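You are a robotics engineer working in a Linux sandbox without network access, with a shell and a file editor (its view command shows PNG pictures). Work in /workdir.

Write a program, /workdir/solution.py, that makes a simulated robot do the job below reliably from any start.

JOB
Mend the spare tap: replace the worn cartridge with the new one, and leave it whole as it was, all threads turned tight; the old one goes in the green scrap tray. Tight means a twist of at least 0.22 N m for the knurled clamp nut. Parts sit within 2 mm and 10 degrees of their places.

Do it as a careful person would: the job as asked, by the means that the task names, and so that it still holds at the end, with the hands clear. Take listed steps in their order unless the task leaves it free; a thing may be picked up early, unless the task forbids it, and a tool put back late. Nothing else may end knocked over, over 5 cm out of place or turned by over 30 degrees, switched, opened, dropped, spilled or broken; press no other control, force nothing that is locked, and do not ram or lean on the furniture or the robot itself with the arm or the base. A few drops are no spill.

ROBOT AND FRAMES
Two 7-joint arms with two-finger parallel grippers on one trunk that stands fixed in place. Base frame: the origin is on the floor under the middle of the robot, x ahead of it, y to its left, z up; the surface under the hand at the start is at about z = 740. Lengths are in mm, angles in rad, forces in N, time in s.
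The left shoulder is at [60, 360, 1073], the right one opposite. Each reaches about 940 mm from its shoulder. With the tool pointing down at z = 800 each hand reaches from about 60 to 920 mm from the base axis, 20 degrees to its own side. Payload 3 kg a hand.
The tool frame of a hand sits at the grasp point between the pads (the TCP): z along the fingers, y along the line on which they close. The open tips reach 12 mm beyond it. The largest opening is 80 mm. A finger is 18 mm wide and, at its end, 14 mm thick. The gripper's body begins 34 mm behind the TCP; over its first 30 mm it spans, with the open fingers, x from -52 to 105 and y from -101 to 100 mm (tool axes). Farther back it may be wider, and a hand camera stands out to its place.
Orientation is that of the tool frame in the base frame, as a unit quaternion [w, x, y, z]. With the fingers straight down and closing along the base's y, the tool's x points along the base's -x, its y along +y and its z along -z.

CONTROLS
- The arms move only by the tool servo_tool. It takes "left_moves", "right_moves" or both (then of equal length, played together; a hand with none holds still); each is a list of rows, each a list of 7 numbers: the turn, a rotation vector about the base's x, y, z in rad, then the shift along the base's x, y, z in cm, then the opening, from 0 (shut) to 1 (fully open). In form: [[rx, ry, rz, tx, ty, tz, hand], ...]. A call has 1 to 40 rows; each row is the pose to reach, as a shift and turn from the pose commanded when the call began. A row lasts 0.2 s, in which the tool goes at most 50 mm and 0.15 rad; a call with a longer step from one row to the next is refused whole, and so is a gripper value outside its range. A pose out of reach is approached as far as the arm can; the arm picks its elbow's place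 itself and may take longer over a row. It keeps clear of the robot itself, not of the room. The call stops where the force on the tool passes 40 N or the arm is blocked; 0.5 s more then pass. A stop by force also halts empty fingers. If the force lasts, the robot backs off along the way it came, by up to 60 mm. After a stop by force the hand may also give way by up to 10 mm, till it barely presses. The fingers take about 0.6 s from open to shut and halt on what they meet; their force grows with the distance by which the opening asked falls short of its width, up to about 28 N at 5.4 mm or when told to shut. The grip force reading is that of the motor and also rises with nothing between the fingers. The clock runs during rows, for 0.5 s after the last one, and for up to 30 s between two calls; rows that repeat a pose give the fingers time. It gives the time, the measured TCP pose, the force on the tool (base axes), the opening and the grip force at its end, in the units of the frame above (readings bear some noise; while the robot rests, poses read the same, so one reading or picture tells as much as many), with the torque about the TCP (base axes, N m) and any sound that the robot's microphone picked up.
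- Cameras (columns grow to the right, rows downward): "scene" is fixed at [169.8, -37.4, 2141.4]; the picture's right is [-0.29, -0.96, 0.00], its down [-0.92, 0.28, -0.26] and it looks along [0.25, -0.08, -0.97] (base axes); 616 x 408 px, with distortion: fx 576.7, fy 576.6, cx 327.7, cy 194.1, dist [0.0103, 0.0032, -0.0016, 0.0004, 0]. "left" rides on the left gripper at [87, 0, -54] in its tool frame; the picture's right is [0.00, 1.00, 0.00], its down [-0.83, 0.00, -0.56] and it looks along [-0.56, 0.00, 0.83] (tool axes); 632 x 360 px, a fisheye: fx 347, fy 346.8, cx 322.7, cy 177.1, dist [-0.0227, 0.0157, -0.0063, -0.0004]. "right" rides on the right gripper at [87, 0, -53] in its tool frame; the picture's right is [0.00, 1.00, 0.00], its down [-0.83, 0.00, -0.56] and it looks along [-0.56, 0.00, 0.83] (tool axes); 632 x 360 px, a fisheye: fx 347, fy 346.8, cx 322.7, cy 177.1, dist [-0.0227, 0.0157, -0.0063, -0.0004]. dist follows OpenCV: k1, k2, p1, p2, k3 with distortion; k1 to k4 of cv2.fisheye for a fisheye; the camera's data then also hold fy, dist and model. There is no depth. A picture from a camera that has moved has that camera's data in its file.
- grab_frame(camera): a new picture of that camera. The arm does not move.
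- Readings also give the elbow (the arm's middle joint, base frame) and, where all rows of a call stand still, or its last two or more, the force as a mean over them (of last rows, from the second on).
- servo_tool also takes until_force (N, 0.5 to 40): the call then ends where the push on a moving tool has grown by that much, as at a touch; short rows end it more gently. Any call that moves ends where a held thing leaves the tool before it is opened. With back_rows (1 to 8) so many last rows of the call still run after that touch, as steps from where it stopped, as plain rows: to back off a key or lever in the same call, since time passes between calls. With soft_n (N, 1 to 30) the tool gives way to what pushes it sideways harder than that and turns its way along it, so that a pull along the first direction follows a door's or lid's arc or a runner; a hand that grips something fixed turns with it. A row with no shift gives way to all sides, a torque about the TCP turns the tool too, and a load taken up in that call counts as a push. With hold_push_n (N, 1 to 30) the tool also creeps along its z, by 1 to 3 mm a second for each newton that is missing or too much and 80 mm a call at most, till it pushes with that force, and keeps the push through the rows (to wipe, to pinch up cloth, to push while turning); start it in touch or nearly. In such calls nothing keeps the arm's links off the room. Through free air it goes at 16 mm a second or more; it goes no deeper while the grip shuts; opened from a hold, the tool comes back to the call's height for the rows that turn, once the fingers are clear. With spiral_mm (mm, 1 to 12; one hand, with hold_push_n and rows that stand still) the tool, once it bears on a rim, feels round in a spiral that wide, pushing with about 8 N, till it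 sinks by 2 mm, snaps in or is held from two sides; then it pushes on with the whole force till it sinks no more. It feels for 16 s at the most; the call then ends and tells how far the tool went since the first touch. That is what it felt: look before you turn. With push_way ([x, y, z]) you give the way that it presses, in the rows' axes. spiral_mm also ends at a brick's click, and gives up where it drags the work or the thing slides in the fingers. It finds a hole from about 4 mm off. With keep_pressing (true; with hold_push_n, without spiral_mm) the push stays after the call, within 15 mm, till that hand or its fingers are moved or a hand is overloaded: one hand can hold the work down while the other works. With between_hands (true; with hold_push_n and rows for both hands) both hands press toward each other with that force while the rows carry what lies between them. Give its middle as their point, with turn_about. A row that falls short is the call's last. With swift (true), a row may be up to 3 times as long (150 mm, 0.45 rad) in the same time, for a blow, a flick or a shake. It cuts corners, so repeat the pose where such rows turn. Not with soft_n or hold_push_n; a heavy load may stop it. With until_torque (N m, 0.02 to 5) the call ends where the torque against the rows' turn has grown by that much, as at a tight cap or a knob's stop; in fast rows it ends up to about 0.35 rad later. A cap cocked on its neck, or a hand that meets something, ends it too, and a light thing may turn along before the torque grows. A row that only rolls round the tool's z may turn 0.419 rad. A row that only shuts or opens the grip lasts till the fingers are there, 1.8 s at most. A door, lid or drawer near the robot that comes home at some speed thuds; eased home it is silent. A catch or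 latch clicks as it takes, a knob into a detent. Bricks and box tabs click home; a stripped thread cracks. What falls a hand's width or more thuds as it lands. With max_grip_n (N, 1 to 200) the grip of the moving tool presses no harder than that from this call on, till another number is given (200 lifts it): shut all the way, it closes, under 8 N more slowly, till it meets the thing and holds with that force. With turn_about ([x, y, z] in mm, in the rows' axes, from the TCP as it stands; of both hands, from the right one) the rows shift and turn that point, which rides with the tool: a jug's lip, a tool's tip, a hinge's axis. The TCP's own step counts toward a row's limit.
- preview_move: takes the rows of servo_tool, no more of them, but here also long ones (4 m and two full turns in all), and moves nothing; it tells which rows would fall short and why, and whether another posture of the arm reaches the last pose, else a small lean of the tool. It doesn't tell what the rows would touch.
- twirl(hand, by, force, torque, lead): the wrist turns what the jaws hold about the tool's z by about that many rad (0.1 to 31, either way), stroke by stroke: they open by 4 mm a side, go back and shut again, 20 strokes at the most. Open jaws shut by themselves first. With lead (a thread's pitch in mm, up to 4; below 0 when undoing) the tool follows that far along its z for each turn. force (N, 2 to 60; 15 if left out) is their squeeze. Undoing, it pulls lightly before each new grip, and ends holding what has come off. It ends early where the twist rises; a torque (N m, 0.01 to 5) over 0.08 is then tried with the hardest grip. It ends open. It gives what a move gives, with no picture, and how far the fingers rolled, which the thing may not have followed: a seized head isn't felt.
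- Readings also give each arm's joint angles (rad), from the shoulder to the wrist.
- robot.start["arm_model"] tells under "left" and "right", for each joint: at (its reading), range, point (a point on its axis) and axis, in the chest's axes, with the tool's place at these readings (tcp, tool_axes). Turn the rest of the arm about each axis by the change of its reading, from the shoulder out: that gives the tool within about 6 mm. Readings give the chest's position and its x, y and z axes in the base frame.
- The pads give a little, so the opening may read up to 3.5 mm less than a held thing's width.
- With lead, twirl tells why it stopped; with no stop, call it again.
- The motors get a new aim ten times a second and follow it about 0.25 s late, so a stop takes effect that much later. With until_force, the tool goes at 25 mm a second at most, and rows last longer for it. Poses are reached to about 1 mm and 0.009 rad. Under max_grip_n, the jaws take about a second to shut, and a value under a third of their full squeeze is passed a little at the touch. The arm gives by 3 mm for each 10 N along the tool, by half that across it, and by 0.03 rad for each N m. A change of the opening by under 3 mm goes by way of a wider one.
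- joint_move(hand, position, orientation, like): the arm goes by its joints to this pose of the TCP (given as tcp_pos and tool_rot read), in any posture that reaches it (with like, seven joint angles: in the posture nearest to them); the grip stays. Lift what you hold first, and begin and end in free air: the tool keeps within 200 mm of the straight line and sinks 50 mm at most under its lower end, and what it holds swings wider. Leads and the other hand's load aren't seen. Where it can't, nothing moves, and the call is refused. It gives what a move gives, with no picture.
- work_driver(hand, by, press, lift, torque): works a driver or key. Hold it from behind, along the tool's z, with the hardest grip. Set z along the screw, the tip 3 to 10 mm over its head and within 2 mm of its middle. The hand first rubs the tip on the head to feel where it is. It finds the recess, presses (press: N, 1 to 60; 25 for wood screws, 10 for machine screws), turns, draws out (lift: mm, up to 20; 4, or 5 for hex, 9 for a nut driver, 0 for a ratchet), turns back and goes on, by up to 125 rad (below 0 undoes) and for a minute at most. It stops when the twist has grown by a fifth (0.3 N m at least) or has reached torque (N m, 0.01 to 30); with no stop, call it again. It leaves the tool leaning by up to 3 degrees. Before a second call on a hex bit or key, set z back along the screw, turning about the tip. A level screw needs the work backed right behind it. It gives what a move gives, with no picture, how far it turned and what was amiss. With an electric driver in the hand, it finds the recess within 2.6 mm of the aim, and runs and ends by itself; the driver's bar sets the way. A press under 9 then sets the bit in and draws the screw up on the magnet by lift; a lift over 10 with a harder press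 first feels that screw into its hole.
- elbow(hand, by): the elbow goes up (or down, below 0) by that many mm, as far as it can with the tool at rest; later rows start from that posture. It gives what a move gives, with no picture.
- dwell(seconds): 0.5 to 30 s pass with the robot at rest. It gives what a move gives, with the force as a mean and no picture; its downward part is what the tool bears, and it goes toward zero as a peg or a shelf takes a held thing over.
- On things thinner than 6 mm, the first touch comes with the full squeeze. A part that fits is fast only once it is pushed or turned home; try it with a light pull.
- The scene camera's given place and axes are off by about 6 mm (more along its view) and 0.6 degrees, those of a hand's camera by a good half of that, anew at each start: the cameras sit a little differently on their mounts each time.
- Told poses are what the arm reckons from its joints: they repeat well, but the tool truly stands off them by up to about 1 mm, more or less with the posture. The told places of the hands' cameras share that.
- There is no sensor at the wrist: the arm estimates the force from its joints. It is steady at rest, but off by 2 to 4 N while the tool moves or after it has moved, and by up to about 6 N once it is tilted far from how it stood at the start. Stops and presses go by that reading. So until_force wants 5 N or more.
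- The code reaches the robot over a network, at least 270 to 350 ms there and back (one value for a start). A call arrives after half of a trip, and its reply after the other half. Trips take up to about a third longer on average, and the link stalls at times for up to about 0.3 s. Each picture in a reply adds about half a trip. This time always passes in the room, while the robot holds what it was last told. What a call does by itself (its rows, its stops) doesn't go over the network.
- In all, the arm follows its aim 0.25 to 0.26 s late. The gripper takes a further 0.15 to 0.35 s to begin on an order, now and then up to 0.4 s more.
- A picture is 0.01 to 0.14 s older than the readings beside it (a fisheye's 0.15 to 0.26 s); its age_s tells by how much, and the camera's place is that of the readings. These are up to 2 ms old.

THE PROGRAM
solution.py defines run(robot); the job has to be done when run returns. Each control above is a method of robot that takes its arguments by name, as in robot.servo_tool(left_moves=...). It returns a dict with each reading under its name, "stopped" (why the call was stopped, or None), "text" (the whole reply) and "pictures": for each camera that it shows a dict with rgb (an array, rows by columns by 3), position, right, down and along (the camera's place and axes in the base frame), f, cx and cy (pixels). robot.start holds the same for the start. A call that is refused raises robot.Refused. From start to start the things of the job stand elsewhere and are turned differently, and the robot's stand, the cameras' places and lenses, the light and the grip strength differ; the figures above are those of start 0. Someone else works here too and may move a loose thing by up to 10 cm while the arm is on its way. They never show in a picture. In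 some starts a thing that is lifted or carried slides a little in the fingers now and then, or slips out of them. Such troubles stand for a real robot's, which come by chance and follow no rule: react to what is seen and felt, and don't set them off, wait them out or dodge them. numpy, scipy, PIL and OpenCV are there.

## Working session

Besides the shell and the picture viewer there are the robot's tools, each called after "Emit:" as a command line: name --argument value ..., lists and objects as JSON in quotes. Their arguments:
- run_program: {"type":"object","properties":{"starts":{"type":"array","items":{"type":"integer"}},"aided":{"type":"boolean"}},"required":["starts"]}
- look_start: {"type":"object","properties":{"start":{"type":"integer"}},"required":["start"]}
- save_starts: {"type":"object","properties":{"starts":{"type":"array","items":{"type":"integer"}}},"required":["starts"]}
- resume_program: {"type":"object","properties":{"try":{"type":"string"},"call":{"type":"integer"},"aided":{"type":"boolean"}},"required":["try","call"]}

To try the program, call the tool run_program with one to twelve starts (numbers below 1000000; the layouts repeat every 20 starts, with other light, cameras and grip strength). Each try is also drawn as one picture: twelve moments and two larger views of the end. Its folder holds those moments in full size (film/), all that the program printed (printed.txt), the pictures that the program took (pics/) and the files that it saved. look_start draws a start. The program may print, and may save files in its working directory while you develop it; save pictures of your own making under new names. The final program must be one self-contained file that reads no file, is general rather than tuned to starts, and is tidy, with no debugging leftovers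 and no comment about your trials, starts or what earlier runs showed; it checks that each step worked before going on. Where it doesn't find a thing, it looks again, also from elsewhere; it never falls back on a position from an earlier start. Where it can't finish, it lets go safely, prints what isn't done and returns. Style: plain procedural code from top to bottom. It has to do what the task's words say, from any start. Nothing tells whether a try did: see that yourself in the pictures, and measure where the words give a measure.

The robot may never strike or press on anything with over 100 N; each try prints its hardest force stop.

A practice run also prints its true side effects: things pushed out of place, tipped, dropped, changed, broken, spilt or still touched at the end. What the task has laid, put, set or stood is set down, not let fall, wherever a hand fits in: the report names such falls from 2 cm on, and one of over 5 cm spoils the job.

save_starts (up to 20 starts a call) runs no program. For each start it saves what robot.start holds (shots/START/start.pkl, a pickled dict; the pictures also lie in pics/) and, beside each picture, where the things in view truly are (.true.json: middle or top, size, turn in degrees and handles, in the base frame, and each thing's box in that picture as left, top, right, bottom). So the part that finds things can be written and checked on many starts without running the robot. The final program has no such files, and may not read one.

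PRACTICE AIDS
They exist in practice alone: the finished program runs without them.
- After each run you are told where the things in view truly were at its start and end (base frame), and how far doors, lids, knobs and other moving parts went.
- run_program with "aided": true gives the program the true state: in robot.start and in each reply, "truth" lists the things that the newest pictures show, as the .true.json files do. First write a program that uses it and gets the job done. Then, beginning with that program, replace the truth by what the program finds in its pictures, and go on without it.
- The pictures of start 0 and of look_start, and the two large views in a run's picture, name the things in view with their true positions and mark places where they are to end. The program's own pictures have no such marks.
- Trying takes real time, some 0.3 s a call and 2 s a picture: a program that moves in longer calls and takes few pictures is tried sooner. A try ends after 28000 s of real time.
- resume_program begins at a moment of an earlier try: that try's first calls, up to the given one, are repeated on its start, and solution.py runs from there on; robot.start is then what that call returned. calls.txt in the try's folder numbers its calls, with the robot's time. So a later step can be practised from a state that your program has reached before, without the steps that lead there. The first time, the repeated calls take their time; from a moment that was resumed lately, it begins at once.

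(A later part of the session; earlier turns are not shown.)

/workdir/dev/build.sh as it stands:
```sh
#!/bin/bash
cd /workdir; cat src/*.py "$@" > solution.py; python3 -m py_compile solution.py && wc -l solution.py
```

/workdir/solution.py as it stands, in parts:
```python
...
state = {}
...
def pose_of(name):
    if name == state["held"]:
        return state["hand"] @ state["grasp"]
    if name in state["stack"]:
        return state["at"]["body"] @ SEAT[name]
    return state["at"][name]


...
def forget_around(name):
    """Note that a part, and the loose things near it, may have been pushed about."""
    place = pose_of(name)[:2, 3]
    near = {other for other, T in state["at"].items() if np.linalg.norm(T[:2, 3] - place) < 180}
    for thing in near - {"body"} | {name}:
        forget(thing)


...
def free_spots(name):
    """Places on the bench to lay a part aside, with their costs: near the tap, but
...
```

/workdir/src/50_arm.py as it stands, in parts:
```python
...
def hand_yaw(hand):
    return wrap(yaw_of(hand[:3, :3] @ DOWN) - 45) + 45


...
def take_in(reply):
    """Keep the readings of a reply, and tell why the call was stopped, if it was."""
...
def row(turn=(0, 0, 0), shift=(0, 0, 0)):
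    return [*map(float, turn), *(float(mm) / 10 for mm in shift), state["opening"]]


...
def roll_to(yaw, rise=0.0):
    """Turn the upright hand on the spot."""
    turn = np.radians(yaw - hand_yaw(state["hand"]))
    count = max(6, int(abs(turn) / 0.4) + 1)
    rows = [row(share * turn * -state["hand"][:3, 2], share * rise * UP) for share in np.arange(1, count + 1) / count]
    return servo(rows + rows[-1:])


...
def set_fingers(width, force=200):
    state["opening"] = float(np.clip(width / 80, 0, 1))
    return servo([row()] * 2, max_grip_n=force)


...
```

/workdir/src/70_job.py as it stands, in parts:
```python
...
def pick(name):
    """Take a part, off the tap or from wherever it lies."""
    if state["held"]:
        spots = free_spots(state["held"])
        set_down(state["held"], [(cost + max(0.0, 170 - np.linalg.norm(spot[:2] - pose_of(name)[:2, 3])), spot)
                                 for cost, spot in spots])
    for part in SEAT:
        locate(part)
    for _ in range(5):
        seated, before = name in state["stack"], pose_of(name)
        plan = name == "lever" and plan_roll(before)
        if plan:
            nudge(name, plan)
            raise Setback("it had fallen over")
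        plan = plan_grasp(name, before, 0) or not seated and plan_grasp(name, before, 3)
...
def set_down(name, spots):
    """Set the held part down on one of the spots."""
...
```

```bash
cd /workdir && python3 - <<'E'
p='src/70_job.py'; s=open(p).read()
old='''        spots = free_spots(state["held"])
        set_down(state["held"], [(cost + max(0.0, 170 - np.linalg.norm(spot[:2] - pose_of(name)[:2, 3])), spot)
                                 for cost, spot in spots])
'''
new='''        place = pose_of(name)[:2, 3]
        set_down(state["held"], [(cost + 5 * max(0.0, 200 - np.linalg.norm(spot[:2] - place)), spot)
                                 for cost, spot in free_spots(state["held"])])
'''
assert old in s; s=s.replace(old,new)
open(p,'w').write(s)
E
dev/build.sh; awk 'length>120' solution.py | wc -l
python3 - <<'E'
import ast,re,builtins
src=open('/workdir/solution.py').read(); t=ast.parse(src)
defs=[n.name for n in t.body if isinstance(n,(ast.FunctionDef,ast.ClassDef))]+[x.id for n in t.body if isinstance(n,ast.Assign) for tt in n.targets for x in ast.walk(tt) if isinstance(x,ast.Name)]
loads=[n.id for n in ast.walk(t) if isinstance(n,ast.Name) and isinstance(n.ctx,ast.Load)]
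print('unused top-level:',[d for d in defs if d not in loads])
print('dups:',{d for d in defs if defs.count(d)>1})
for f in t.body:
    if isinstance(f,ast.FunctionDef):
        st={n.id for n in ast.walk(f) if isinstance(n,ast.Name) and isinstance(n.ctx,ast.Store)}|{a.arg for n in ast.walk(f) if isinstance(n,(ast.FunctionDef,ast.Lambda)) for a in n.args.args}|{n.name for n in ast.walk(f) if isinstance(n,(ast.FunctionDef,ast.ExceptHandler)) and n is not f and n.name}
        ld={n.id for n in ast.walk(f) if isinstance(n,ast.Name) and isinstance(n.ctx,ast.Load)}
        if st-ld-{'_'}: print(f.name,'unused',st-ld-{'_'})
        und=ld-st-set(defs)-set(dir(builtins))-{'np','cv2','itertools','ndimage','Rotation'}
        if und: print(f.name,'undefined',und)
print(re.findall(r'open\(|truth|pickle|import \w+',src))
E
cp -r src dev/src_v9; cp solution.py dev/solution_v9.py
```

```text
1803 solution.py
0
unused top-level: ['run']
dups: set()
lattice undefined {'axes'}
scene undefined {'without'}
servo undefined {'options'}
move undefined {'options'}
travel undefined {'onward'}
['import itertools', 'import cv2', 'import numpy', 'import ndimage', 'import Rotation']
```

Emit:
run_program --starts '[300,301,302,303,304,305,306,307,308,309]'

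```text
start 300: the program ran to its end; ended at 546 s after 267 calls; force stops 0; side effects: none; picture: runs/049_start300/film.png
truly, at the start (base frame, mm): new cartridge middle [442.0, -17.0, 779.0], turned 126.0 degrees; spare tap lever middle [526.0, -187.0, 902.0], turned -90.0 degrees; brass dome middle [560.0, -187.0, 869.0], turned -90.0 degrees; green scrap tray top [677.0, -4.0, 744.0], turned 94.0 degrees; blue jet middle [525.0, 158.0, 757.0], turned -90.0 degrees; white jet middle [525.0, 203.0, 757.0], turned -90.0 degrees; blue jet middle [485.0, 158.0, 757.0], turned -90.0 degrees; knurled hub nut middle [615.0, 128.0, 749.0], turned -90.0 degrees; white jet middle [485.0, 203.0, 757.0], turned -90.0 degrees; salt strainer middle [615.0, 198.0, 756.0], turned -90.0 degrees; white jet middle [525.0, 248.0, 757.0], turned -90.0 degrees; jet holder middle [505.0, 203.0, 747.0], turned -90.0 degrees; salt cap middle [705.0, 178.0, 756.0], turned -90.0 degrees; white jet middle [485.0, 248.0, 757.0], turned -90.0 degrees; pump impeller middle [615.0, 278.0, 754.0], turned -90.0 degrees; pump cover middle [705.0, 273.0, 757.0], turned -90.0 degrees
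truly, at the end (base frame, mm): new cartridge middle [560.0, -187.0, 868.0], turned 90.0 degrees; spare tap lever middle [526.0, -187.0, 902.0], turned -90.0 degrees; brass dome middle [560.0, -187.0, 869.0], turned -90.0 degrees; worn cartridge middle [674.0, -5.0, 783.0], turned -60.0 degrees; green scrap tray top [677.0, -4.0, 744.0], turned 94.0 degrees; green scrap tray middle [677.0, -4.0, 754.0], turned 94.0 degrees; tap leaflet middle [789.0, -294.0, 888.0], turned -93.0 degrees; knurled hub nut middle [615.0, 128.0, 749.0], turned -90.0 degrees; spare tap body middle [560.0, -225.0, 808.0], turned -90.0 degrees; salt cap middle [705.0, 178.0, 756.0], turned -90.0 degrees; blue jet middle [525.0, 158.0, 757.0], turned -90.0 degrees; salt strainer middle [615.0, 198.0, 756.0], turned -90.0 degrees; blue jet middle [485.0, 158.0, 757.0], turned -90.0 degrees; white jet middle [525.0, 203.0, 757.0], turned -90.0 degrees; white jet middle [485.0, 203.0, 757.0], turned -90.0 degrees; jet holder middle [505.0, 203.0, 747.0], turned -90.0 degrees
The clamp nut holds a twist of 0.32 N m.
The tap is mended.

start 301: the program ran to its end; ended at 793 s after 376 calls; force stops 0; side effects: none; picture: runs/049_start301/film.png
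truly, at the start (base frame, mm): new cartridge middle [402.0, -197.0, 779.0], turned 8.0 degrees; spare tap lever middle [476.0, -187.0, 902.0], turned -90.0 degrees; brass dome middle [510.0, -187.0, 869.0], turned -90.0 degrees; green scrap tray top [465.0, -22.0, 744.0], turned -90.0 degrees; blue jet middle [435.0, 158.0, 757.0], turned -90.0 degrees; green scrap tray middle [465.0, -22.0, 754.0], turned -90.0 degrees; blue jet middle [475.0, 158.0, 757.0], turned -90.0 degrees; white jet middle [435.0, 203.0, 757.0], turned -90.0 degrees; white jet middle [475.0, 203.0, 757.0], turned -90.0 degrees; jet holder middle [455.0, 203.0, 747.0], turned -90.0 degrees; white jet middle [435.0, 248.0, 757.0], turned -90.0 degrees; spare tap body middle [510.0, -225.0, 808.0], turned -90.0 degrees; white jet middle [475.0, 248.0, 757.0], turned -90.0 degrees; tap leaflet middle [732.0, -248.0, 888.0], turned -85.0 degrees; knurled hub nut middle [565.0, 128.0, 749.0], turned -90.0 degrees
truly, at the end (base frame, mm): new cartridge middle [510.0, -186.0, 868.0], turned 91.0 degrees; spare tap lever middle [477.0, -187.0, 902.0], turned -89.0 degrees; brass dome middle [510.0, -187.0, 869.0], turned -91.0 degrees; worn cartridge middle [465.0, -23.0, 783.0], turned -60.0 degrees; green scrap tray top [465.0, -22.0, 744.0], turned -90.0 degrees; green scrap tray middle [465.0, -22.0, 754.0], turned -90.0 degrees; spare tap body middle [510.0, -225.0, 808.0], turned -90.0 degrees; blue jet middle [475.0, 158.0, 757.0], turned -90.0 degrees; blue jet middle [435.0, 158.0, 757.0], turned -90.0 degrees; knurled hub nut middle [565.0, 128.0, 749.0], turned -90.0 degrees; tap leaflet middle [732.0, -248.0, 888.0], turned -85.0 degrees; white jet middle [475.0, 203.0, 757.0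], turned -90.0 degrees; white jet middle [435.0, 203.0, 757.0], turned -90.0 degrees; jet holder middle [455.0, 203.0, 747.0], turned -90.0 degrees; salt strainer middle [565.0, 198.0, 756.0], turned -90.0 degrees; salt cap middle [655.0, 178.0, 756.0], turned -90.0 degrees
lever: it slipped out of the fingers
lever: it had fallen over
lever: it had fallen over
nut: it slid in the fingers
ring: it slid in the fingers
The clamp nut holds a twist of 0.41 N m.
The tap is mended.

start 302: the program ran to its end; ended at 553 s after 265 calls; force stops 0; side effects: none; picture: runs/049_start302/film.png
truly, at the start (base frame, mm): new cartridge middle [635.0, -75.0, 779.0], turned -35.0 degrees; spare tap lever middle [526.0, -237.0, 902.0], turned -90.0 degrees; brass dome middle [560.0, -237.0, 869.0], turned -90.0 degrees; green scrap tray top [515.0, -72.0, 744.0], turned -90.0 degrees; blue jet middle [525.0, 108.0, 757.0], turned -90.0 degrees; knurled hub nut middle [615.0, 78.0, 749.0], turned -90.0 degrees; blue jet middle [485.0, 108.0, 757.0], turned -90.0 degrees; white jet middle [525.0, 153.0, 757.0], turned -90.0 degrees; white jet middle [485.0, 153.0, 757.0], turned -90.0 degrees; salt strainer middle [615.0, 148.0, 756.0], turned -90.0 degrees; salt cap middle [705.0, 128.0, 756.0], turned -90.0 degrees; green scrap tray middle [515.0, -72.0, 754.0], turned -90.0 degrees; white jet middle [525.0, 198.0, 757.0], turned -90.0 degrees; jet holder middle [505.0, 153.0, 747.0], turned -90.0 degrees; white jet middle [485.0, 198.0, 757.0], turned -90.0 degrees; spare tap body middle [560.0, -275.0, 808.0], turned -90.0 degrees
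truly, at the end (base frame, mm): new cartridge middle [560.0, -237.0, 868.0], turned -89.0 degrees; spare tap lever middle [526.0, -237.0, 902.0], turned -89.0 degrees; brass dome middle [560.0, -237.0, 869.0], turned -90.0 degrees; worn cartridge middle [515.0, -72.0, 783.0], turned -60.0 degrees; green scrap tray top [515.0, -72.0, 744.0], turned -90.0 degrees; green scrap tray middle [515.0, -72.0, 754.0], turned -90.0 degrees; spare tap body middle [560.0, -275.0, 808.0], turned -90.0 degrees; blue jet middle [525.0, 108.0, 757.0], turned -90.0 degrees; blue jet middle [485.0, 108.0, 757.0], turned -90.0 degrees; knurled hub nut middle [615.0, 78.0, 749.0], turned -90.0 degrees; white jet middle [525.0, 153.0, 757.0], turned -90.0 degrees; white jet middle [485.0, 153.0, 757.0], turned -90.0 degrees; jet holder middle [505.0, 153.0, 747.0], turned -90.0 degrees; salt strainer middle [615.0, 148.0, 756.0], turned -90.0 degrees; tap leaflet middle [808.0, -323.0, 888.0], turned -89.0 degrees; salt cap middle [705.0, 128.0, 756.0], turned -90.0 degrees
The clamp nut holds a twist of 0.42 N m.
The tap is mended.

start 303: the program ran to its end; ended at 547 s after 265 calls; force stops 0; side effects: none; picture: runs/049_start303/film.png
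truly, at the start (base frame, mm): new cartridge middle [763.0, -110.0, 779.0], turned 158.0 degrees; spare tap lever middle [576.0, -187.0, 902.0], turned -90.0 degrees; brass dome middle [610.0, -187.0, 869.0], turned -90.0 degrees; green scrap tray top [697.0, 42.0, 744.0], turned -179.0 degrees; spare tap body middle [610.0, -225.0, 808.0], turned -90.0 degrees; tap leaflet middle [885.0, -309.0, 888.0], turned -90.0 degrees; blue jet middle [575.0, 158.0, 757.0], turned -90.0 degrees; blue jet middle [535.0, 158.0, 757.0], turned -90.0 degrees; white jet middle [575.0, 203.0, 757.0], turned -90.0 degrees; knurled hub nut middle [665.0, 128.0, 749.0], turned -90.0 degrees; white jet middle [535.0, 203.0, 757.0], turned -90.0 degrees; salt strainer middle [665.0, 198.0, 756.0], turned -90.0 degrees; green scrap tray middle [697.0, 42.0, 754.0], turned -179.0 degrees; white jet middle [575.0, 248.0, 757.0], turned -90.0 degrees; jet holder middle [555.0, 203.0, 747.0], turned -90.0 degrees; salt cap middle [755.0, 178.0, 756.0], turned -90.0 degrees
truly, at the end (base frame, mm): new cartridge middle [610.0, -187.0, 868.0], turned -90.0 degrees; spare tap lever middle [576.0, -187.0, 902.0], turned -90.0 degrees; brass dome middle [610.0, -187.0, 869.0], turned -87.0 degrees; worn cartridge middle [694.0, 41.0, 783.0], turned -60.0 degrees; green scrap tray top [697.0, 42.0, 744.0], turned -179.0 degrees; green scrap tray middle [697.0, 42.0, 754.0], turned -179.0 degrees; knurled hub nut middle [665.0, 128.0, 749.0], turned -90.0 degrees; salt cap middle [755.0, 178.0, 756.0], turned -90.0 degrees; blue jet middle [575.0, 158.0, 757.0], turned -90.0 degrees; salt strainer middle [665.0, 198.0, 756.0], turned -90.0 degrees; blue jet middle [535.0, 158.0, 757.0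], turned -90.0 degrees; spare tap body middle [610.0, -225.0, 808.0], turned -90.0 degrees; white jet middle [575.0, 203.0, 757.0], turned -90.0 degrees; white jet middle [535.0, 203.0, 757.0], turned -90.0 degrees; jet holder middle [555.0, 203.0, 747.0], turned -90.0 degrees; white jet middle [575.0, 248.0, 757.0], turned -90.0 degrees
The clamp nut holds a twist of 0.30 N m.
The tap is mended.

start 304: the program ran to its end; ended at 550 s after 266 calls; force stops 0; side effects: none; picture: runs/049_start304/film.png
truly, at the start (base frame, mm): new cartridge middle [663.0, 63.0, 779.0], turned -9.0 degrees; spare tap lever middle [526.0, -187.0, 902.0], turned -90.0 degrees; brass dome middle [560.0, -187.0, 869.0], turned -90.0 degrees; green scrap tray top [515.0, -22.0, 744.0], turned -90.0 degrees; spare tap body middle [560.0, -225.0, 808.0], turned -90.0 degrees; salt cap middle [705.0, 178.0, 756.0], turned -90.0 degrees; knurled hub nut middle [615.0, 128.0, 749.0], turned -90.0 degrees; salt strainer middle [615.0, 198.0, 756.0], turned -90.0 degrees; blue jet middle [525.0, 158.0, 757.0], turned -90.0 degrees; pump cover middle [705.0, 273.0, 757.0], turned -90.0 degrees; white jet middle [525.0, 203.0, 757.0], turned -90.0 degrees; tap leaflet middle [800.0, -100.0, 888.0], turned -97.0 degrees; white jet middle [525.0, 248.0, 757.0], turned -90.0 degrees; blue jet middle [485.0, 158.0, 757.0], turned -90.0 degrees; pump impeller middle [615.0, 278.0, 754.0], turned -90.0 degrees; white jet middle [485.0, 203.0, 757.0], turned -90.0 degrees
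truly, at the end (base frame, mm): new cartridge middle [560.0, -187.0, 868.0], turned 92.0 degrees; spare tap lever middle [526.0, -188.0, 902.0], turned -88.0 degrees; brass dome middle [560.0, -186.0, 869.0], turned -89.0 degrees; worn cartridge middle [514.0, -23.0, 783.0], turned -60.0 degrees; green scrap tray top [515.0, -22.0, 744.0], turned -90.0 degrees; green scrap tray middle [515.0, -22.0, 754.0], turned -90.0 degrees; spare tap body middle [560.0, -225.0, 808.0], turned -90.0 degrees; tap leaflet middle [800.0, -100.0, 888.0], turned -97.0 degrees; blue jet middle [525.0, 158.0, 757.0], turned -90.0 degrees; blue jet middle [485.0, 158.0, 757.0], turned -90.0 degrees; knurled hub nut middle [615.0, 128.0, 749.0], turned -90.0 degrees; white jet middle [525.0, 203.0, 757.0], turned -90.0 degrees; white jet middle [485.0, 203.0, 757.0], turned -90.0 degrees; jet holder middle [505.0, 203.0, 747.0], turned -90.0 degrees; salt strainer middle [615.0, 198.0, 756.0], turned -90.0 degrees; white jet middle [525.0, 248.0, 757.0], turned -90.0 degrees
The clamp nut holds a twist of 0.42 N m.
The tap is mended.

start 305: the program ran to its end; ended at 665 s after 313 calls; force stops 0; side effects: none; picture: runs/049_start305/film.png
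truly, at the start (base frame, mm): new cartridge middle [520.0, -38.0, 779.0], turned 151.0 degrees; spare tap lever middle [426.0, -187.0, 902.0], turned -90.0 degrees; brass dome middle [460.0, -187.0, 869.0], turned -90.0 degrees; green scrap tray top [415.0, -22.0, 744.0], turned -90.0 degrees; tap leaflet middle [669.0, -189.0, 888.0], turned -87.0 degrees; spare tap body middle [460.0, -225.0, 808.0], turned -90.0 degrees; blue jet middle [385.0, 158.0, 757.0], turned -90.0 degrees; blue jet middle [425.0, 158.0, 757.0], turned -90.0 degrees; green scrap tray middle [415.0, -22.0, 754.0], turned -90.0 degrees; white jet middle [385.0, 203.0, 757.0], turned -90.0 degrees; white jet middle [425.0, 203.0, 757.0], turned -90.0 degrees; jet holder middle [405.0, 203.0, 747.0], turned -90.0 degrees; white jet middle [385.0, 248.0, 757.0], turned -90.0 degrees
truly, at the end (base frame, mm): new cartridge middle [460.0, -187.0, 868.0], turned -88.0 degrees; spare tap lever middle [426.0, -188.0, 902.0], turned -88.0 degrees; brass dome middle [460.0, -186.0, 869.0], turned -89.0 degrees; worn cartridge middle [416.0, -21.0, 783.0], turned -60.0 degrees; green scrap tray top [415.0, -22.0, 744.0], turned -90.0 degrees; green scrap tray middle [415.0, -22.0, 754.0], turned -90.0 degrees; spare tap body middle [460.0, -225.0, 808.0], turned -90.0 degrees; tap leaflet middle [669.0, -189.0, 888.0], turned -87.0 degrees; blue jet middle [425.0, 158.0, 757.0], turned -90.0 degrees; blue jet middle [385.0, 158.0, 757.0], turned -90.0 degrees; knurled hub nut middle [515.0, 128.0, 749.0], turned -90.0 degrees; white jet middle [425.0, 203.0, 757.0], turned -90.0 degrees; white jet middle [385.0, 203.0, 757.0], turned -90.0 degrees; jet holder middle [405.0, 203.0, 747.0],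 turned -90.0 degrees; salt strainer middle [515.0, 198.0, 756.0], turned -90.0 degrees; salt cap middle [605.0, 178.0, 756.0], turned -90.0 degrees
The clamp nut holds a twist of 0.26 N m.
The tap is mended.

start 306: the program ran to its end; ended at 623 s after 306 calls; force stops 0; side effects: none; picture: runs/049_start306/film.png
truly, at the start (base frame, mm): new cartridge middle [693.0, -38.0, 779.0], turned -121.0 degrees; spare tap lever middle [526.0, -187.0, 902.0], turned -90.0 degrees; brass dome middle [560.0, -187.0, 869.0], turned -90.0 degrees; green scrap tray top [515.0, -22.0, 744.0], turned -90.0 degrees; blue jet middle [525.0, 158.0, 757.0], turned -90.0 degrees; blue jet middle [485.0, 158.0, 757.0], turned -90.0 degrees; white jet middle [525.0, 203.0, 757.0], turned -90.0 degrees; white jet middle [485.0, 203.0, 757.0], turned -90.0 degrees; knurled hub nut middle [615.0, 128.0, 749.0], turned -90.0 degrees; white jet middle [525.0, 248.0, 757.0], turned -90.0 degrees; jet holder middle [505.0, 203.0, 747.0], turned -90.0 degrees; salt strainer middle [615.0, 198.0, 756.0], turned -90.0 degrees; white jet middle [485.0, 248.0, 757.0], turned -90.0 degrees; salt cap middle [705.0, 178.0, 756.0], turned -90.0 degrees; green scrap tray middle [515.0, -22.0, 754.0], turned -90.0 degrees; pump impeller middle [615.0, 278.0, 754.0], turned -90.0 degrees
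truly, at the end (base frame, mm): new cartridge middle [559.0, -187.0, 868.0], turned -89.0 degrees; spare tap lever middle [526.0, -187.0, 902.0], turned -89.0 degrees; brass dome middle [560.0, -186.0, 869.0], turned -91.0 degrees; worn cartridge middle [511.0, -23.0, 783.0], turned -60.0 degrees; green scrap tray top [515.0, -22.0, 744.0], turned -90.0 degrees; green scrap tray middle [515.0, -22.0, 754.0], turned -90.0 degrees; spare tap body middle [559.0, -225.0, 808.0], turned -91.0 degrees; blue jet middle [525.0, 158.0, 757.0], turned -90.0 degrees; blue jet middle [485.0, 158.0, 757.0], turned -90.0 degrees; knurled hub nut middle [615.0, 128.0, 749.0], turned -90.0 degrees; white jet middle [525.0, 203.0, 757.0], turned -90.0 degrees; white jet middle [485.0, 203.0, 757.0], turned -90.0 degrees; tap leaflet middle [764.0, -295.0, 888.0], turned -78.0 degrees; jet holder middle [505.0, 203.0, 747.0], turned -90.0 degrees; salt strainer middle [615.0, 198.0, 756.0], turned -90.0 degrees; white jet middle [525.0, 248.0, 757.0], turned -90.0 degrees
The clamp nut holds a twist of 0.22 N m.
The tap is mended.

start 307: the program ran to its end; ended at 596 s after 285 calls; force stops 0; side effects: none; picture: runs/049_start307/film.png
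truly, at the start (base frame, mm): new cartridge middle [411.0, -82.0, 779.0], turned 1.0 degrees; spare tap lever middle [476.0, -187.0, 902.0], turned -90.0 degrees; brass dome middle [510.0, -187.0, 869.0], turned -90.0 degrees; green scrap tray top [555.0, 39.0, 744.0], turned -179.0 degrees; tap leaflet middle [725.0, -103.0, 888.0], turned -101.0 degrees; green scrap tray middle [555.0, 39.0, 754.0], turned -179.0 degrees; spare tap body middle [510.0, -225.0, 808.0], turned -90.0 degrees; knurled hub nut middle [565.0, 128.0, 749.0], turned -90.0 degrees; blue jet middle [475.0, 158.0, 757.0], turned -90.0 degrees; blue jet middle [435.0, 158.0, 757.0], turned -90.0 degrees; white jet middle [475.0, 203.0, 757.0], turned -90.0 degrees; salt cap middle [655.0, 178.0, 756.0], turned -90.0 degrees; salt strainer middle [565.0, 198.0, 756.0], turned -90.0 degrees; white jet middle [435.0, 203.0, 757.0], turned -90.0 degrees; jet holder middle [455.0, 203.0, 747.0], turned -90.0 degrees; white jet middle [475.0, 248.0, 757.0], turned -90.0 degrees
truly, at the end (base frame, mm): new cartridge middle [509.0, -186.0, 868.0], turned 90.0 degrees; spare tap lever middle [476.0, -186.0, 902.0], turned -90.0 degrees; brass dome middle [509.0, -186.0, 869.0], turned -86.0 degrees; worn cartridge middle [555.0, 39.0, 783.0], turned -60.0 degrees; green scrap tray top [555.0, 39.0, 744.0], turned -179.0 degrees; tap leaflet middle [725.0, -103.0, 888.0], turned -101.0 degrees; green scrap tray middle [555.0, 39.0, 754.0], turned -179.0 degrees; knurled hub nut middle [565.0, 128.0, 749.0], turned -90.0 degrees; blue jet middle [475.0, 158.0, 757.0], turned -90.0 degrees; blue jet middle [435.0, 158.0, 757.0], turned -90.0 degrees; salt cap middle [655.0, 178.0, 756.0], turned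 -90.0 degrees; salt strainer middle [565.0, 198.0, 756.0], turned -90.0 degrees; white jet middle [475.0, 203.0, 757.0], turned -90.0 degrees; spare tap body middle [509.0, -224.0, 808.0], turned -90.0 degrees; white jet middle [435.0, 203.0, 757.0], turned -90.0 degrees; jet holder middle [455.0, 203.0, 747.0], turned -90.0 degrees
The clamp nut holds a twist of 0.25 N m.
The tap is mended.

start 308: the program ran to its end; ended at 562 s after 267 calls; force stops 0; side effects: none; picture: runs/049_start308/film.png
truly, at the start (base frame, mm): new cartridge middle [559.0, 41.0, 779.0], turned -13.0 degrees; spare tap lever middle [426.0, -187.0, 902.0], turned -90.0 degrees; brass dome middle [460.0, -187.0, 869.0], turned -90.0 degrees; green scrap tray top [415.0, -22.0, 744.0], turned -90.0 degrees; tap leaflet middle [675.0, -239.0, 888.0], turned -79.0 degrees; salt cap middle [605.0, 178.0, 756.0], turned -90.0 degrees; pump cover middle [605.0, 273.0, 757.0], turned -90.0 degrees; knurled hub nut middle [515.0, 128.0, 749.0], turned -90.0 degrees; salt strainer middle [515.0, 198.0, 756.0], turned -90.0 degrees; spare tap body middle [460.0, -225.0, 808.0], turned -90.0 degrees; pump impeller middle [515.0, 278.0, 754.0], turned -90.0 degrees; blue jet middle [425.0, 158.0, 757.0], turned -90.0 degrees; white jet middle [425.0, 203.0, 757.0], turned -90.0 degrees; white jet middle [425.0, 248.0, 757.0], turned -90.0 degrees; blue jet middle [385.0, 158.0, 757.0], turned -90.0 degrees; sump leaflet middle [733.0, 463.0, 888.0], turned -90.0 degrees
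truly, at the end (base frame, mm): new cartridge middle [460.0, -187.0, 868.0], turned 92.0 degrees; spare tap lever middle [426.0, -188.0, 902.0], turned -88.0 degrees; brass dome middle [460.0, -187.0, 869.0], turned -90.0 degrees; worn cartridge middle [415.0, -22.0, 783.0], turned -60.0 degrees; green scrap tray top [415.0, -22.0, 744.0], turned -90.0 degrees; green scrap tray middle [415.0, -22.0, 754.0], turned -90.0 degrees; spare tap body middle [459.0, -225.0, 808.0], turned -90.0 degrees; blue jet middle [425.0, 158.0, 757.0], turned -90.0 degrees; blue jet middle [385.0, 158.0, 757.0], turned -90.0 degrees; knurled hub nut middle [515.0, 128.0, 749.0], turned -90.0 degrees; tap leaflet middle [675.0, -239.0, 888.0], turned -79.0 degrees; white jet middle [425.0, 203.0, 757.0], turned -90.0 degrees; white jet middle [385.0, 203.0, 757.0], turned -90.0 degrees; jet holder middle [405.0, 203.0, 747.0], turned -90.0 degrees; salt strainer middle [515.0, 198.0, 756.0], turned -90.0 degrees; salt cap middle [605.0, 178.0, 756.0], turned -90.0 degrees
The clamp nut holds a twist of 0.41 N m.
The tap is mended.

start 309: the program ran to its end; ended at 561 s after 266 calls; force stops 0; side effects: none; picture: runs/049_start309/film.png
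truly, at the start (base frame, mm): new cartridge middle [618.0, -60.0, 779.0], turned 76.0 degrees; spare tap lever middle [526.0, -187.0, 902.0], turned -90.0 degrees; brass dome middle [560.0, -187.0, 869.0], turned -90.0 degrees; green scrap tray top [515.0, -22.0, 744.0], turned -90.0 degrees; tap leaflet middle [778.0, -309.0, 888.0], turned -83.0 degrees; spare tap body middle [560.0, -225.0, 808.0], turned -90.0 degrees; green scrap tray middle [515.0, -22.0, 754.0], turned -90.0 degrees; blue jet middle [525.0, 158.0, 757.0], turned -90.0 degrees; blue jet middle [485.0, 158.0, 757.0], turned -90.0 degrees; knurled hub nut middle [615.0, 128.0, 749.0], turned -90.0 degrees; white jet middle [525.0, 203.0, 757.0], turned -90.0 degrees; white jet middle [485.0, 203.0, 757.0], turned -90.0 degrees; salt strainer middle [615.0, 198.0, 756.0], turned -90.0 degrees; jet holder middle [505.0, 203.0, 747.0], turned -90.0 degrees; salt cap middle [705.0, 178.0, 756.0], turned -90.0 degrees; white jet middle [525.0, 248.0, 757.0], turned -90.0 degrees
truly, at the end (base frame, mm): new cartridge middle [560.0, -186.0, 868.0], turned 92.0 degrees; spare tap lever middle [527.0, -187.0, 902.0], turned -88.0 degrees; brass dome middle [560.0, -186.0, 869.0], turned -65.0 degrees; worn cartridge middle [515.0, -24.0, 783.0], turned -60.0 degrees; green scrap tray top [515.0, -22.0, 744.0], turned -90.0 degrees; green scrap tray middle [515.0, -22.0, 754.0], turned -90.0 degrees; spare tap body middle [560.0, -225.0, 808.0], turned -90.0 degrees; blue jet middle [525.0, 158.0, 757.0], turned -90.0 degrees; blue jet middle [485.0, 158.0, 757.0], turned -90.0 degrees; knurled hub nut middle [615.0, 128.0, 749.0], turned -90.0 degrees; white jet middle [525.0, 203.0, 757.0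], turned -90.0 degrees; white jet middle [485.0, 203.0, 757.0], turned -90.0 degrees; jet holder middle [505.0, 203.0, 747.0], turned -90.0 degrees; salt strainer middle [615.0, 198.0, 756.0], turned -90.0 degrees; tap leaflet middle [778.0, -309.0, 888.0], turned -83.0 degrees; salt cap middle [705.0, 178.0, 756.0], turned -90.0 degrees
dome: it slipped out of the fingers
The clamp nut holds a twist of 0.30 N m.
The tap is mended.
```

View /workdir/runs/049_start301/film.png

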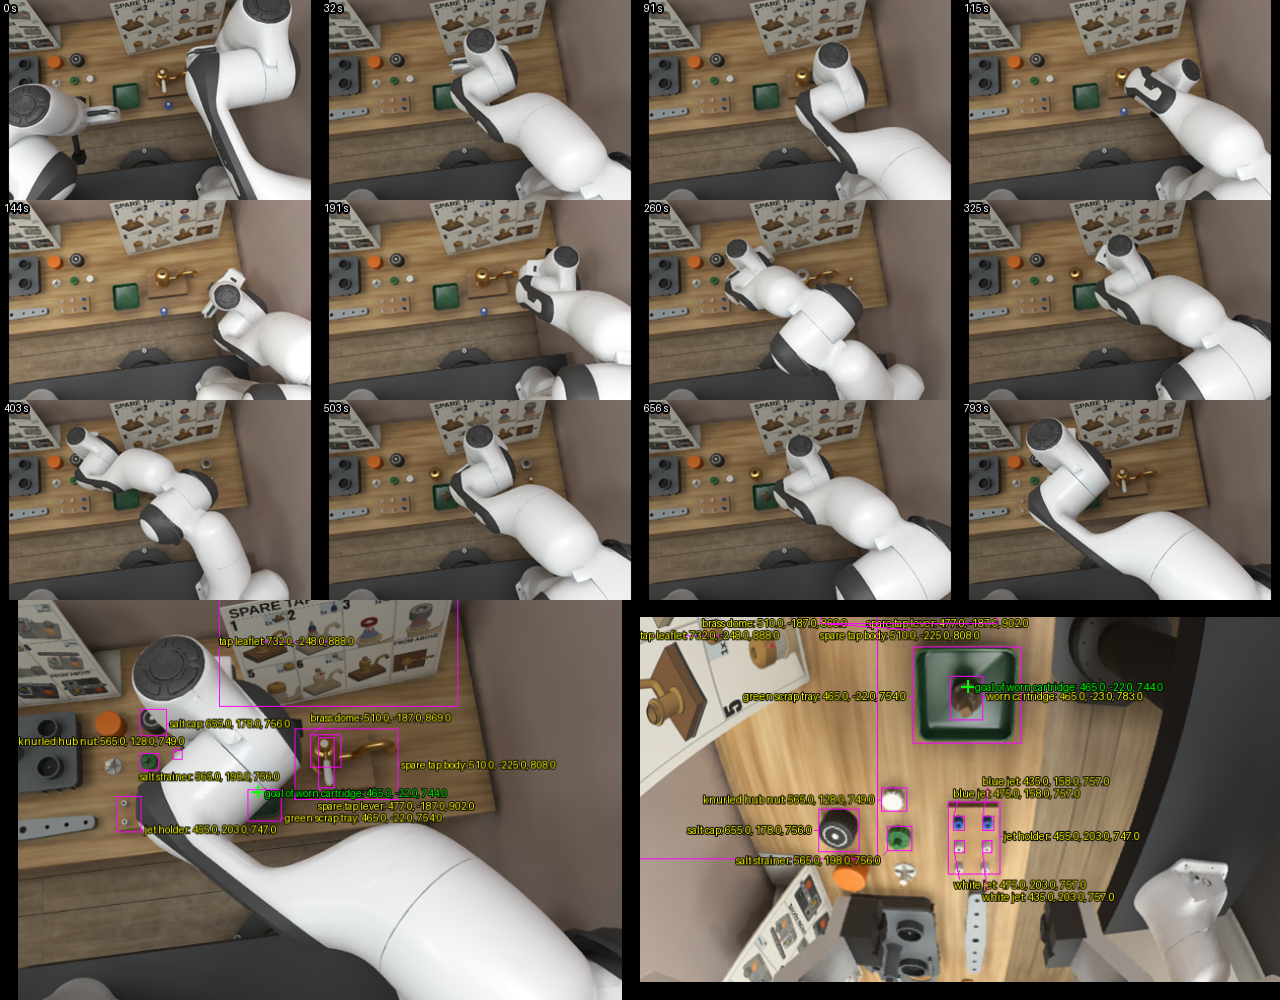

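View /workdir/runs/049_start309/film.png

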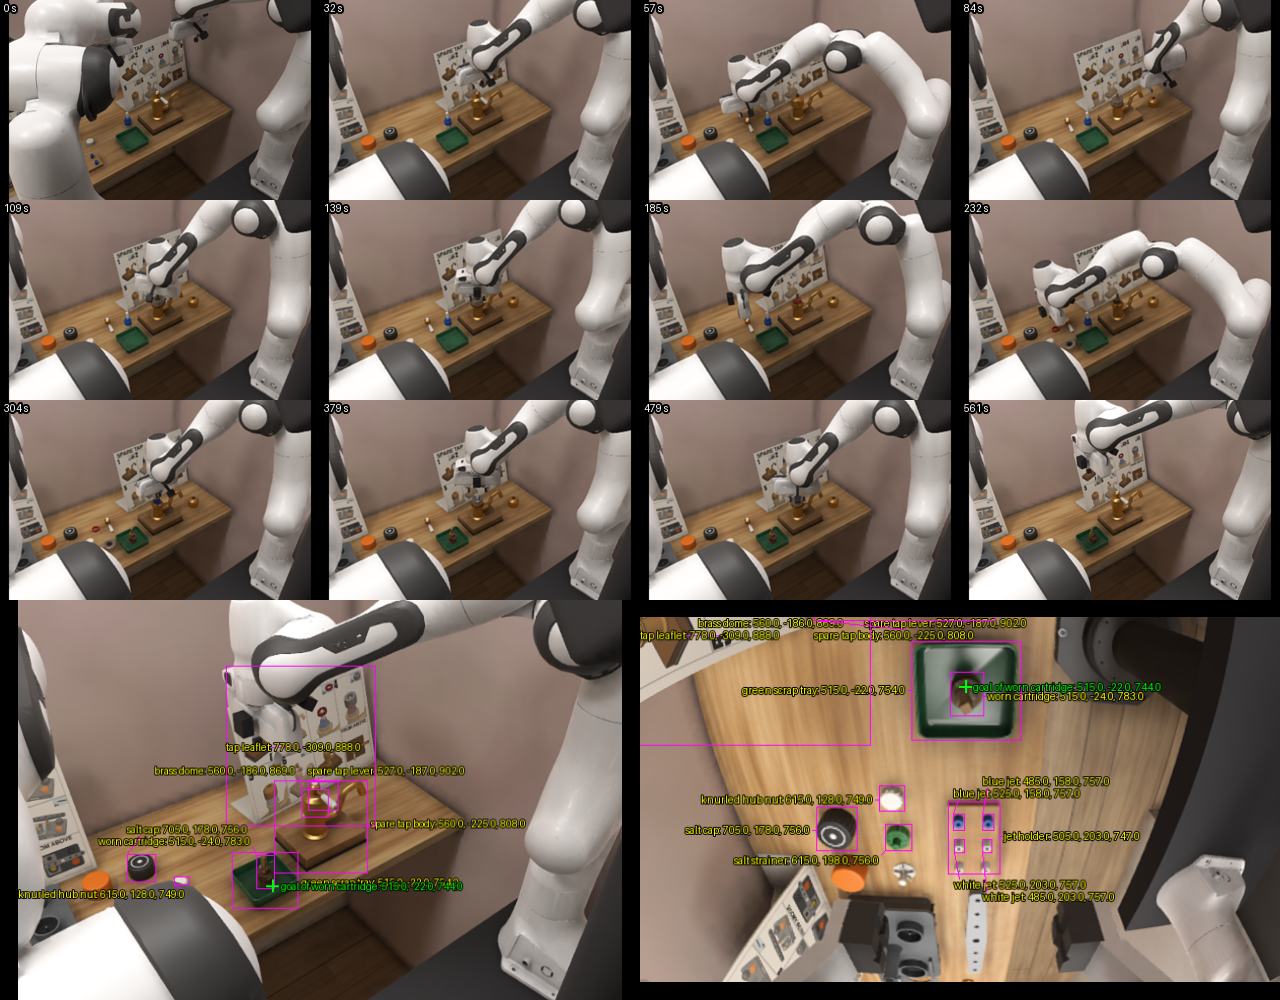

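```bash
cd /workdir && ls runs/049_start306 && grep -n -i "twirl" runs/049_start306/calls.txt | cut -c1-400; for s in 300 305 306 307; do echo $s $(grep -c -i twirl runs/049_start$s/calls.txt) $(grep -c joint_move runs/049_start$s/calls.txt); done; sed -n 1,5p runs/049_start306/calls.txt | cut -c1-300
```

```text
calls.txt
film
film.png
pics
printed.txt
solution.py
208:208 428.7 s twirl
227:227 471.2 s twirl
246:246 515.2 s twirl
300 1 2
305 3 0
306 3 0
307 2 0
1 3.2 s servo_tool
2 5.2 s servo_tool
3 5.5 s grab_frame
4 8.3 s servo_tool
5 8.6 s grab_frame
```

```bash
cd /workdir && sed -n 244,268p runs/049_start306/calls.txt | tr '\n' ';'; cat > dev/tq.py <<'E'

def run(robot):
    state.update(robot=robot, held=None, opening=63/80)
    take_in(robot.start)
    def nut():
        r=robot.grab_frame(camera='right')
        t=[t for t in r.get('truth',[]) if t['name']=='knurled clamp nut']
        return (t[0]['centre'],t[0]['yaw']) if t else None
    def steps(sign,n,size,look):
        out=[]
        for i in range(n):
            r=robot.servo_tool(right_moves=[row((0,0,sign*size/2)),row((0,0,sign*size))]); take_in(r)
            out.append('%.0f:%.2f'%(hand_yaw(state['hand']),state['twist'])+('(%s)'%(nut() or [0,None])[1] if look and i%2 else ''))
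        return ' '.join(out)
    print('start',hand_yaw(state['hand']),state['width'],nut())
    roll_to(100)
    print('idle tighten',steps(-1,5,0.05,False))
    print('idle undo',steps(1,5,0.05,False))
    steps(-1,2,0.05,False)
    set_fingers(0); print('grip',state['width'],nut())
    print('tighten',steps(-1,12,0.05,True))
    set_fingers(63); steps(1,2,0.05,False); set_fingers(0)
    print('undo',steps(1,24,0.04,True))
    set_fingers(63)
E
dev/build.sh dev/tq.py
```

```text
244 500.3 s servo_tool;245 501.6 s servo_tool;246 515.2 s twirl;247 517.4 s servo_tool;248 518.6 s servo_tool;249 520.3 s servo_tool;250 521.9 s servo_tool;251 523.5 s servo_tool;252 525.1 s servo_tool;253 526.7 s servo_tool;254 528.3 s servo_tool;255 530.4 s servo_tool;256 532.0 s servo_tool;257 533.7 s servo_tool;258 535.3 s servo_tool;259 536.9 s servo_tool;260 538.5 s servo_tool;261 540.2 s servo_tool;262 541.6 s servo_tool;263 543.4 s servo_tool;264 543.7 s grab_frame;265 545.3 s servo_tool;266 548.3 s servo_tool;267 550.0 s servo_tool;268 550.2 s grab_frame;1827 solution.py
```

Emit:
resume_program --try "049_start306" --call 262 --aided true

```text
start 306: the program ran to its end; ended at 622 s after 75 calls; force stops 0; side effects: none; picture: runs/050_start306/film.png
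truly, at the start (base frame, mm): new cartridge middle [693.0, -38.0, 779.0], turned -121.0 degrees; spare tap lever middle [526.0, -187.0, 902.0], turned -90.0 degrees; brass dome middle [560.0, -187.0, 869.0], turned -90.0 degrees; green scrap tray top [515.0, -22.0, 744.0], turned -90.0 degrees; blue jet middle [525.0, 158.0, 757.0], turned -90.0 degrees; blue jet middle [485.0, 158.0, 757.0], turned -90.0 degrees; white jet middle [525.0, 203.0, 757.0], turned -90.0 degrees; white jet middle [485.0, 203.0, 757.0], turned -90.0 degrees; knurled hub nut middle [615.0, 128.0, 749.0], turned -90.0 degrees; white jet middle [525.0, 248.0, 757.0], turned -90.0 degrees; jet holder middle [505.0, 203.0, 747.0], turned -90.0 degrees; salt strainer middle [615.0, 198.0, 756.0], turned -90.0 degrees; white jet middle [485.0, 248.0, 757.0], turned -90.0 degrees; salt cap middle [705.0, 178.0, 756.0], turned -90.0 degrees; green scrap tray middle [515.0, -22.0, 754.0], turned -90.0 degrees; pump impeller middle [615.0, 278.0, 754.0], turned -90.0 degrees
truly, at the end (base frame, mm): new cartridge middle [559.0, -187.0, 868.0], turned -89.0 degrees; spare tap lever middle [576.0, -407.0, 752.0], turned -100.0 degrees; knurled clamp nut middle [560.0, -186.0, 863.0], turned -85.0 degrees; brass dome middle [620.0, -7.0, 761.0], turned -110.0 degrees; worn cartridge middle [511.0, -23.0, 783.0], turned -60.0 degrees; green scrap tray top [515.0, -22.0, 744.0], turned -90.0 degrees; spare tap body middle [559.0, -225.0, 808.0], turned -91.0 degrees; green scrap tray middle [515.0, -22.0, 754.0], turned -90.0 degrees; tap leaflet middle [764.0, -295.0, 888.0], turned -78.0 degrees; knurled hub nut middle [615.0, 128.0, 749.0], turned -90.0 degrees; blue jet middle [525.0, 158.0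, 757.0], turned -90.0 degrees; blue jet middle [485.0, 158.0, 757.0], turned -90.0 degrees; white jet middle [525.0, 203.0, 757.0], turned -90.0 degrees; salt strainer middle [615.0, 198.0, 756.0], turned -90.0 degrees; salt cap middle [705.0, 178.0, 756.0], turned -90.0 degrees; white jet middle [485.0, 203.0, 757.0], turned -90.0 degrees
start -33.71679753547656 63.0 ([560.0, -186.0, 863.0], -91.0)
idle tighten 97:-0.05 94:-0.05 91:-0.17 88:-0.04 86:-0.05
idle undo 88:-0.03 91:-0.16 94:-0.20 97:-0.08 100:-0.04
grip 49.8 ([560.0, -186.0, 863.0], -91.0)
tighten 92:0.18 89:0.34(-91.0) 87:0.42 84:0.44(-91.0) 81:0.20 78:0.23(-91.0) 75:0.25 72:0.17(-92.0) 69:0.21 66:0.07(-92.0) 64:0.59 61:0.39(-92.0)
undo 67:-0.50 70:-0.56(-92.0) 72:-0.40 74:-0.34(-91.0) 76:-0.45 79:-0.48(-91.0) 81:-0.19 84:-0.18(-91.0) 86:-0.18 88:-0.18(-91.0) 90:-0.47 92:-0.47(-90.0) 95:-0.55 97:-0.54(-90.0) 99:-0.48 102:-0.28(-90.0) 104:-0.35 106:-0.31(-90.0) 109:-0.32 111:-0.32(-89.0) 114:-0.23 115:-0.69(-89.0) 117:-0.57 120:-0.36(-85.0)
```

```bash
cd /workdir && dev/build.sh && cmp solution.py dev/solution_v9.py
```

```text
1803 solution.py
```

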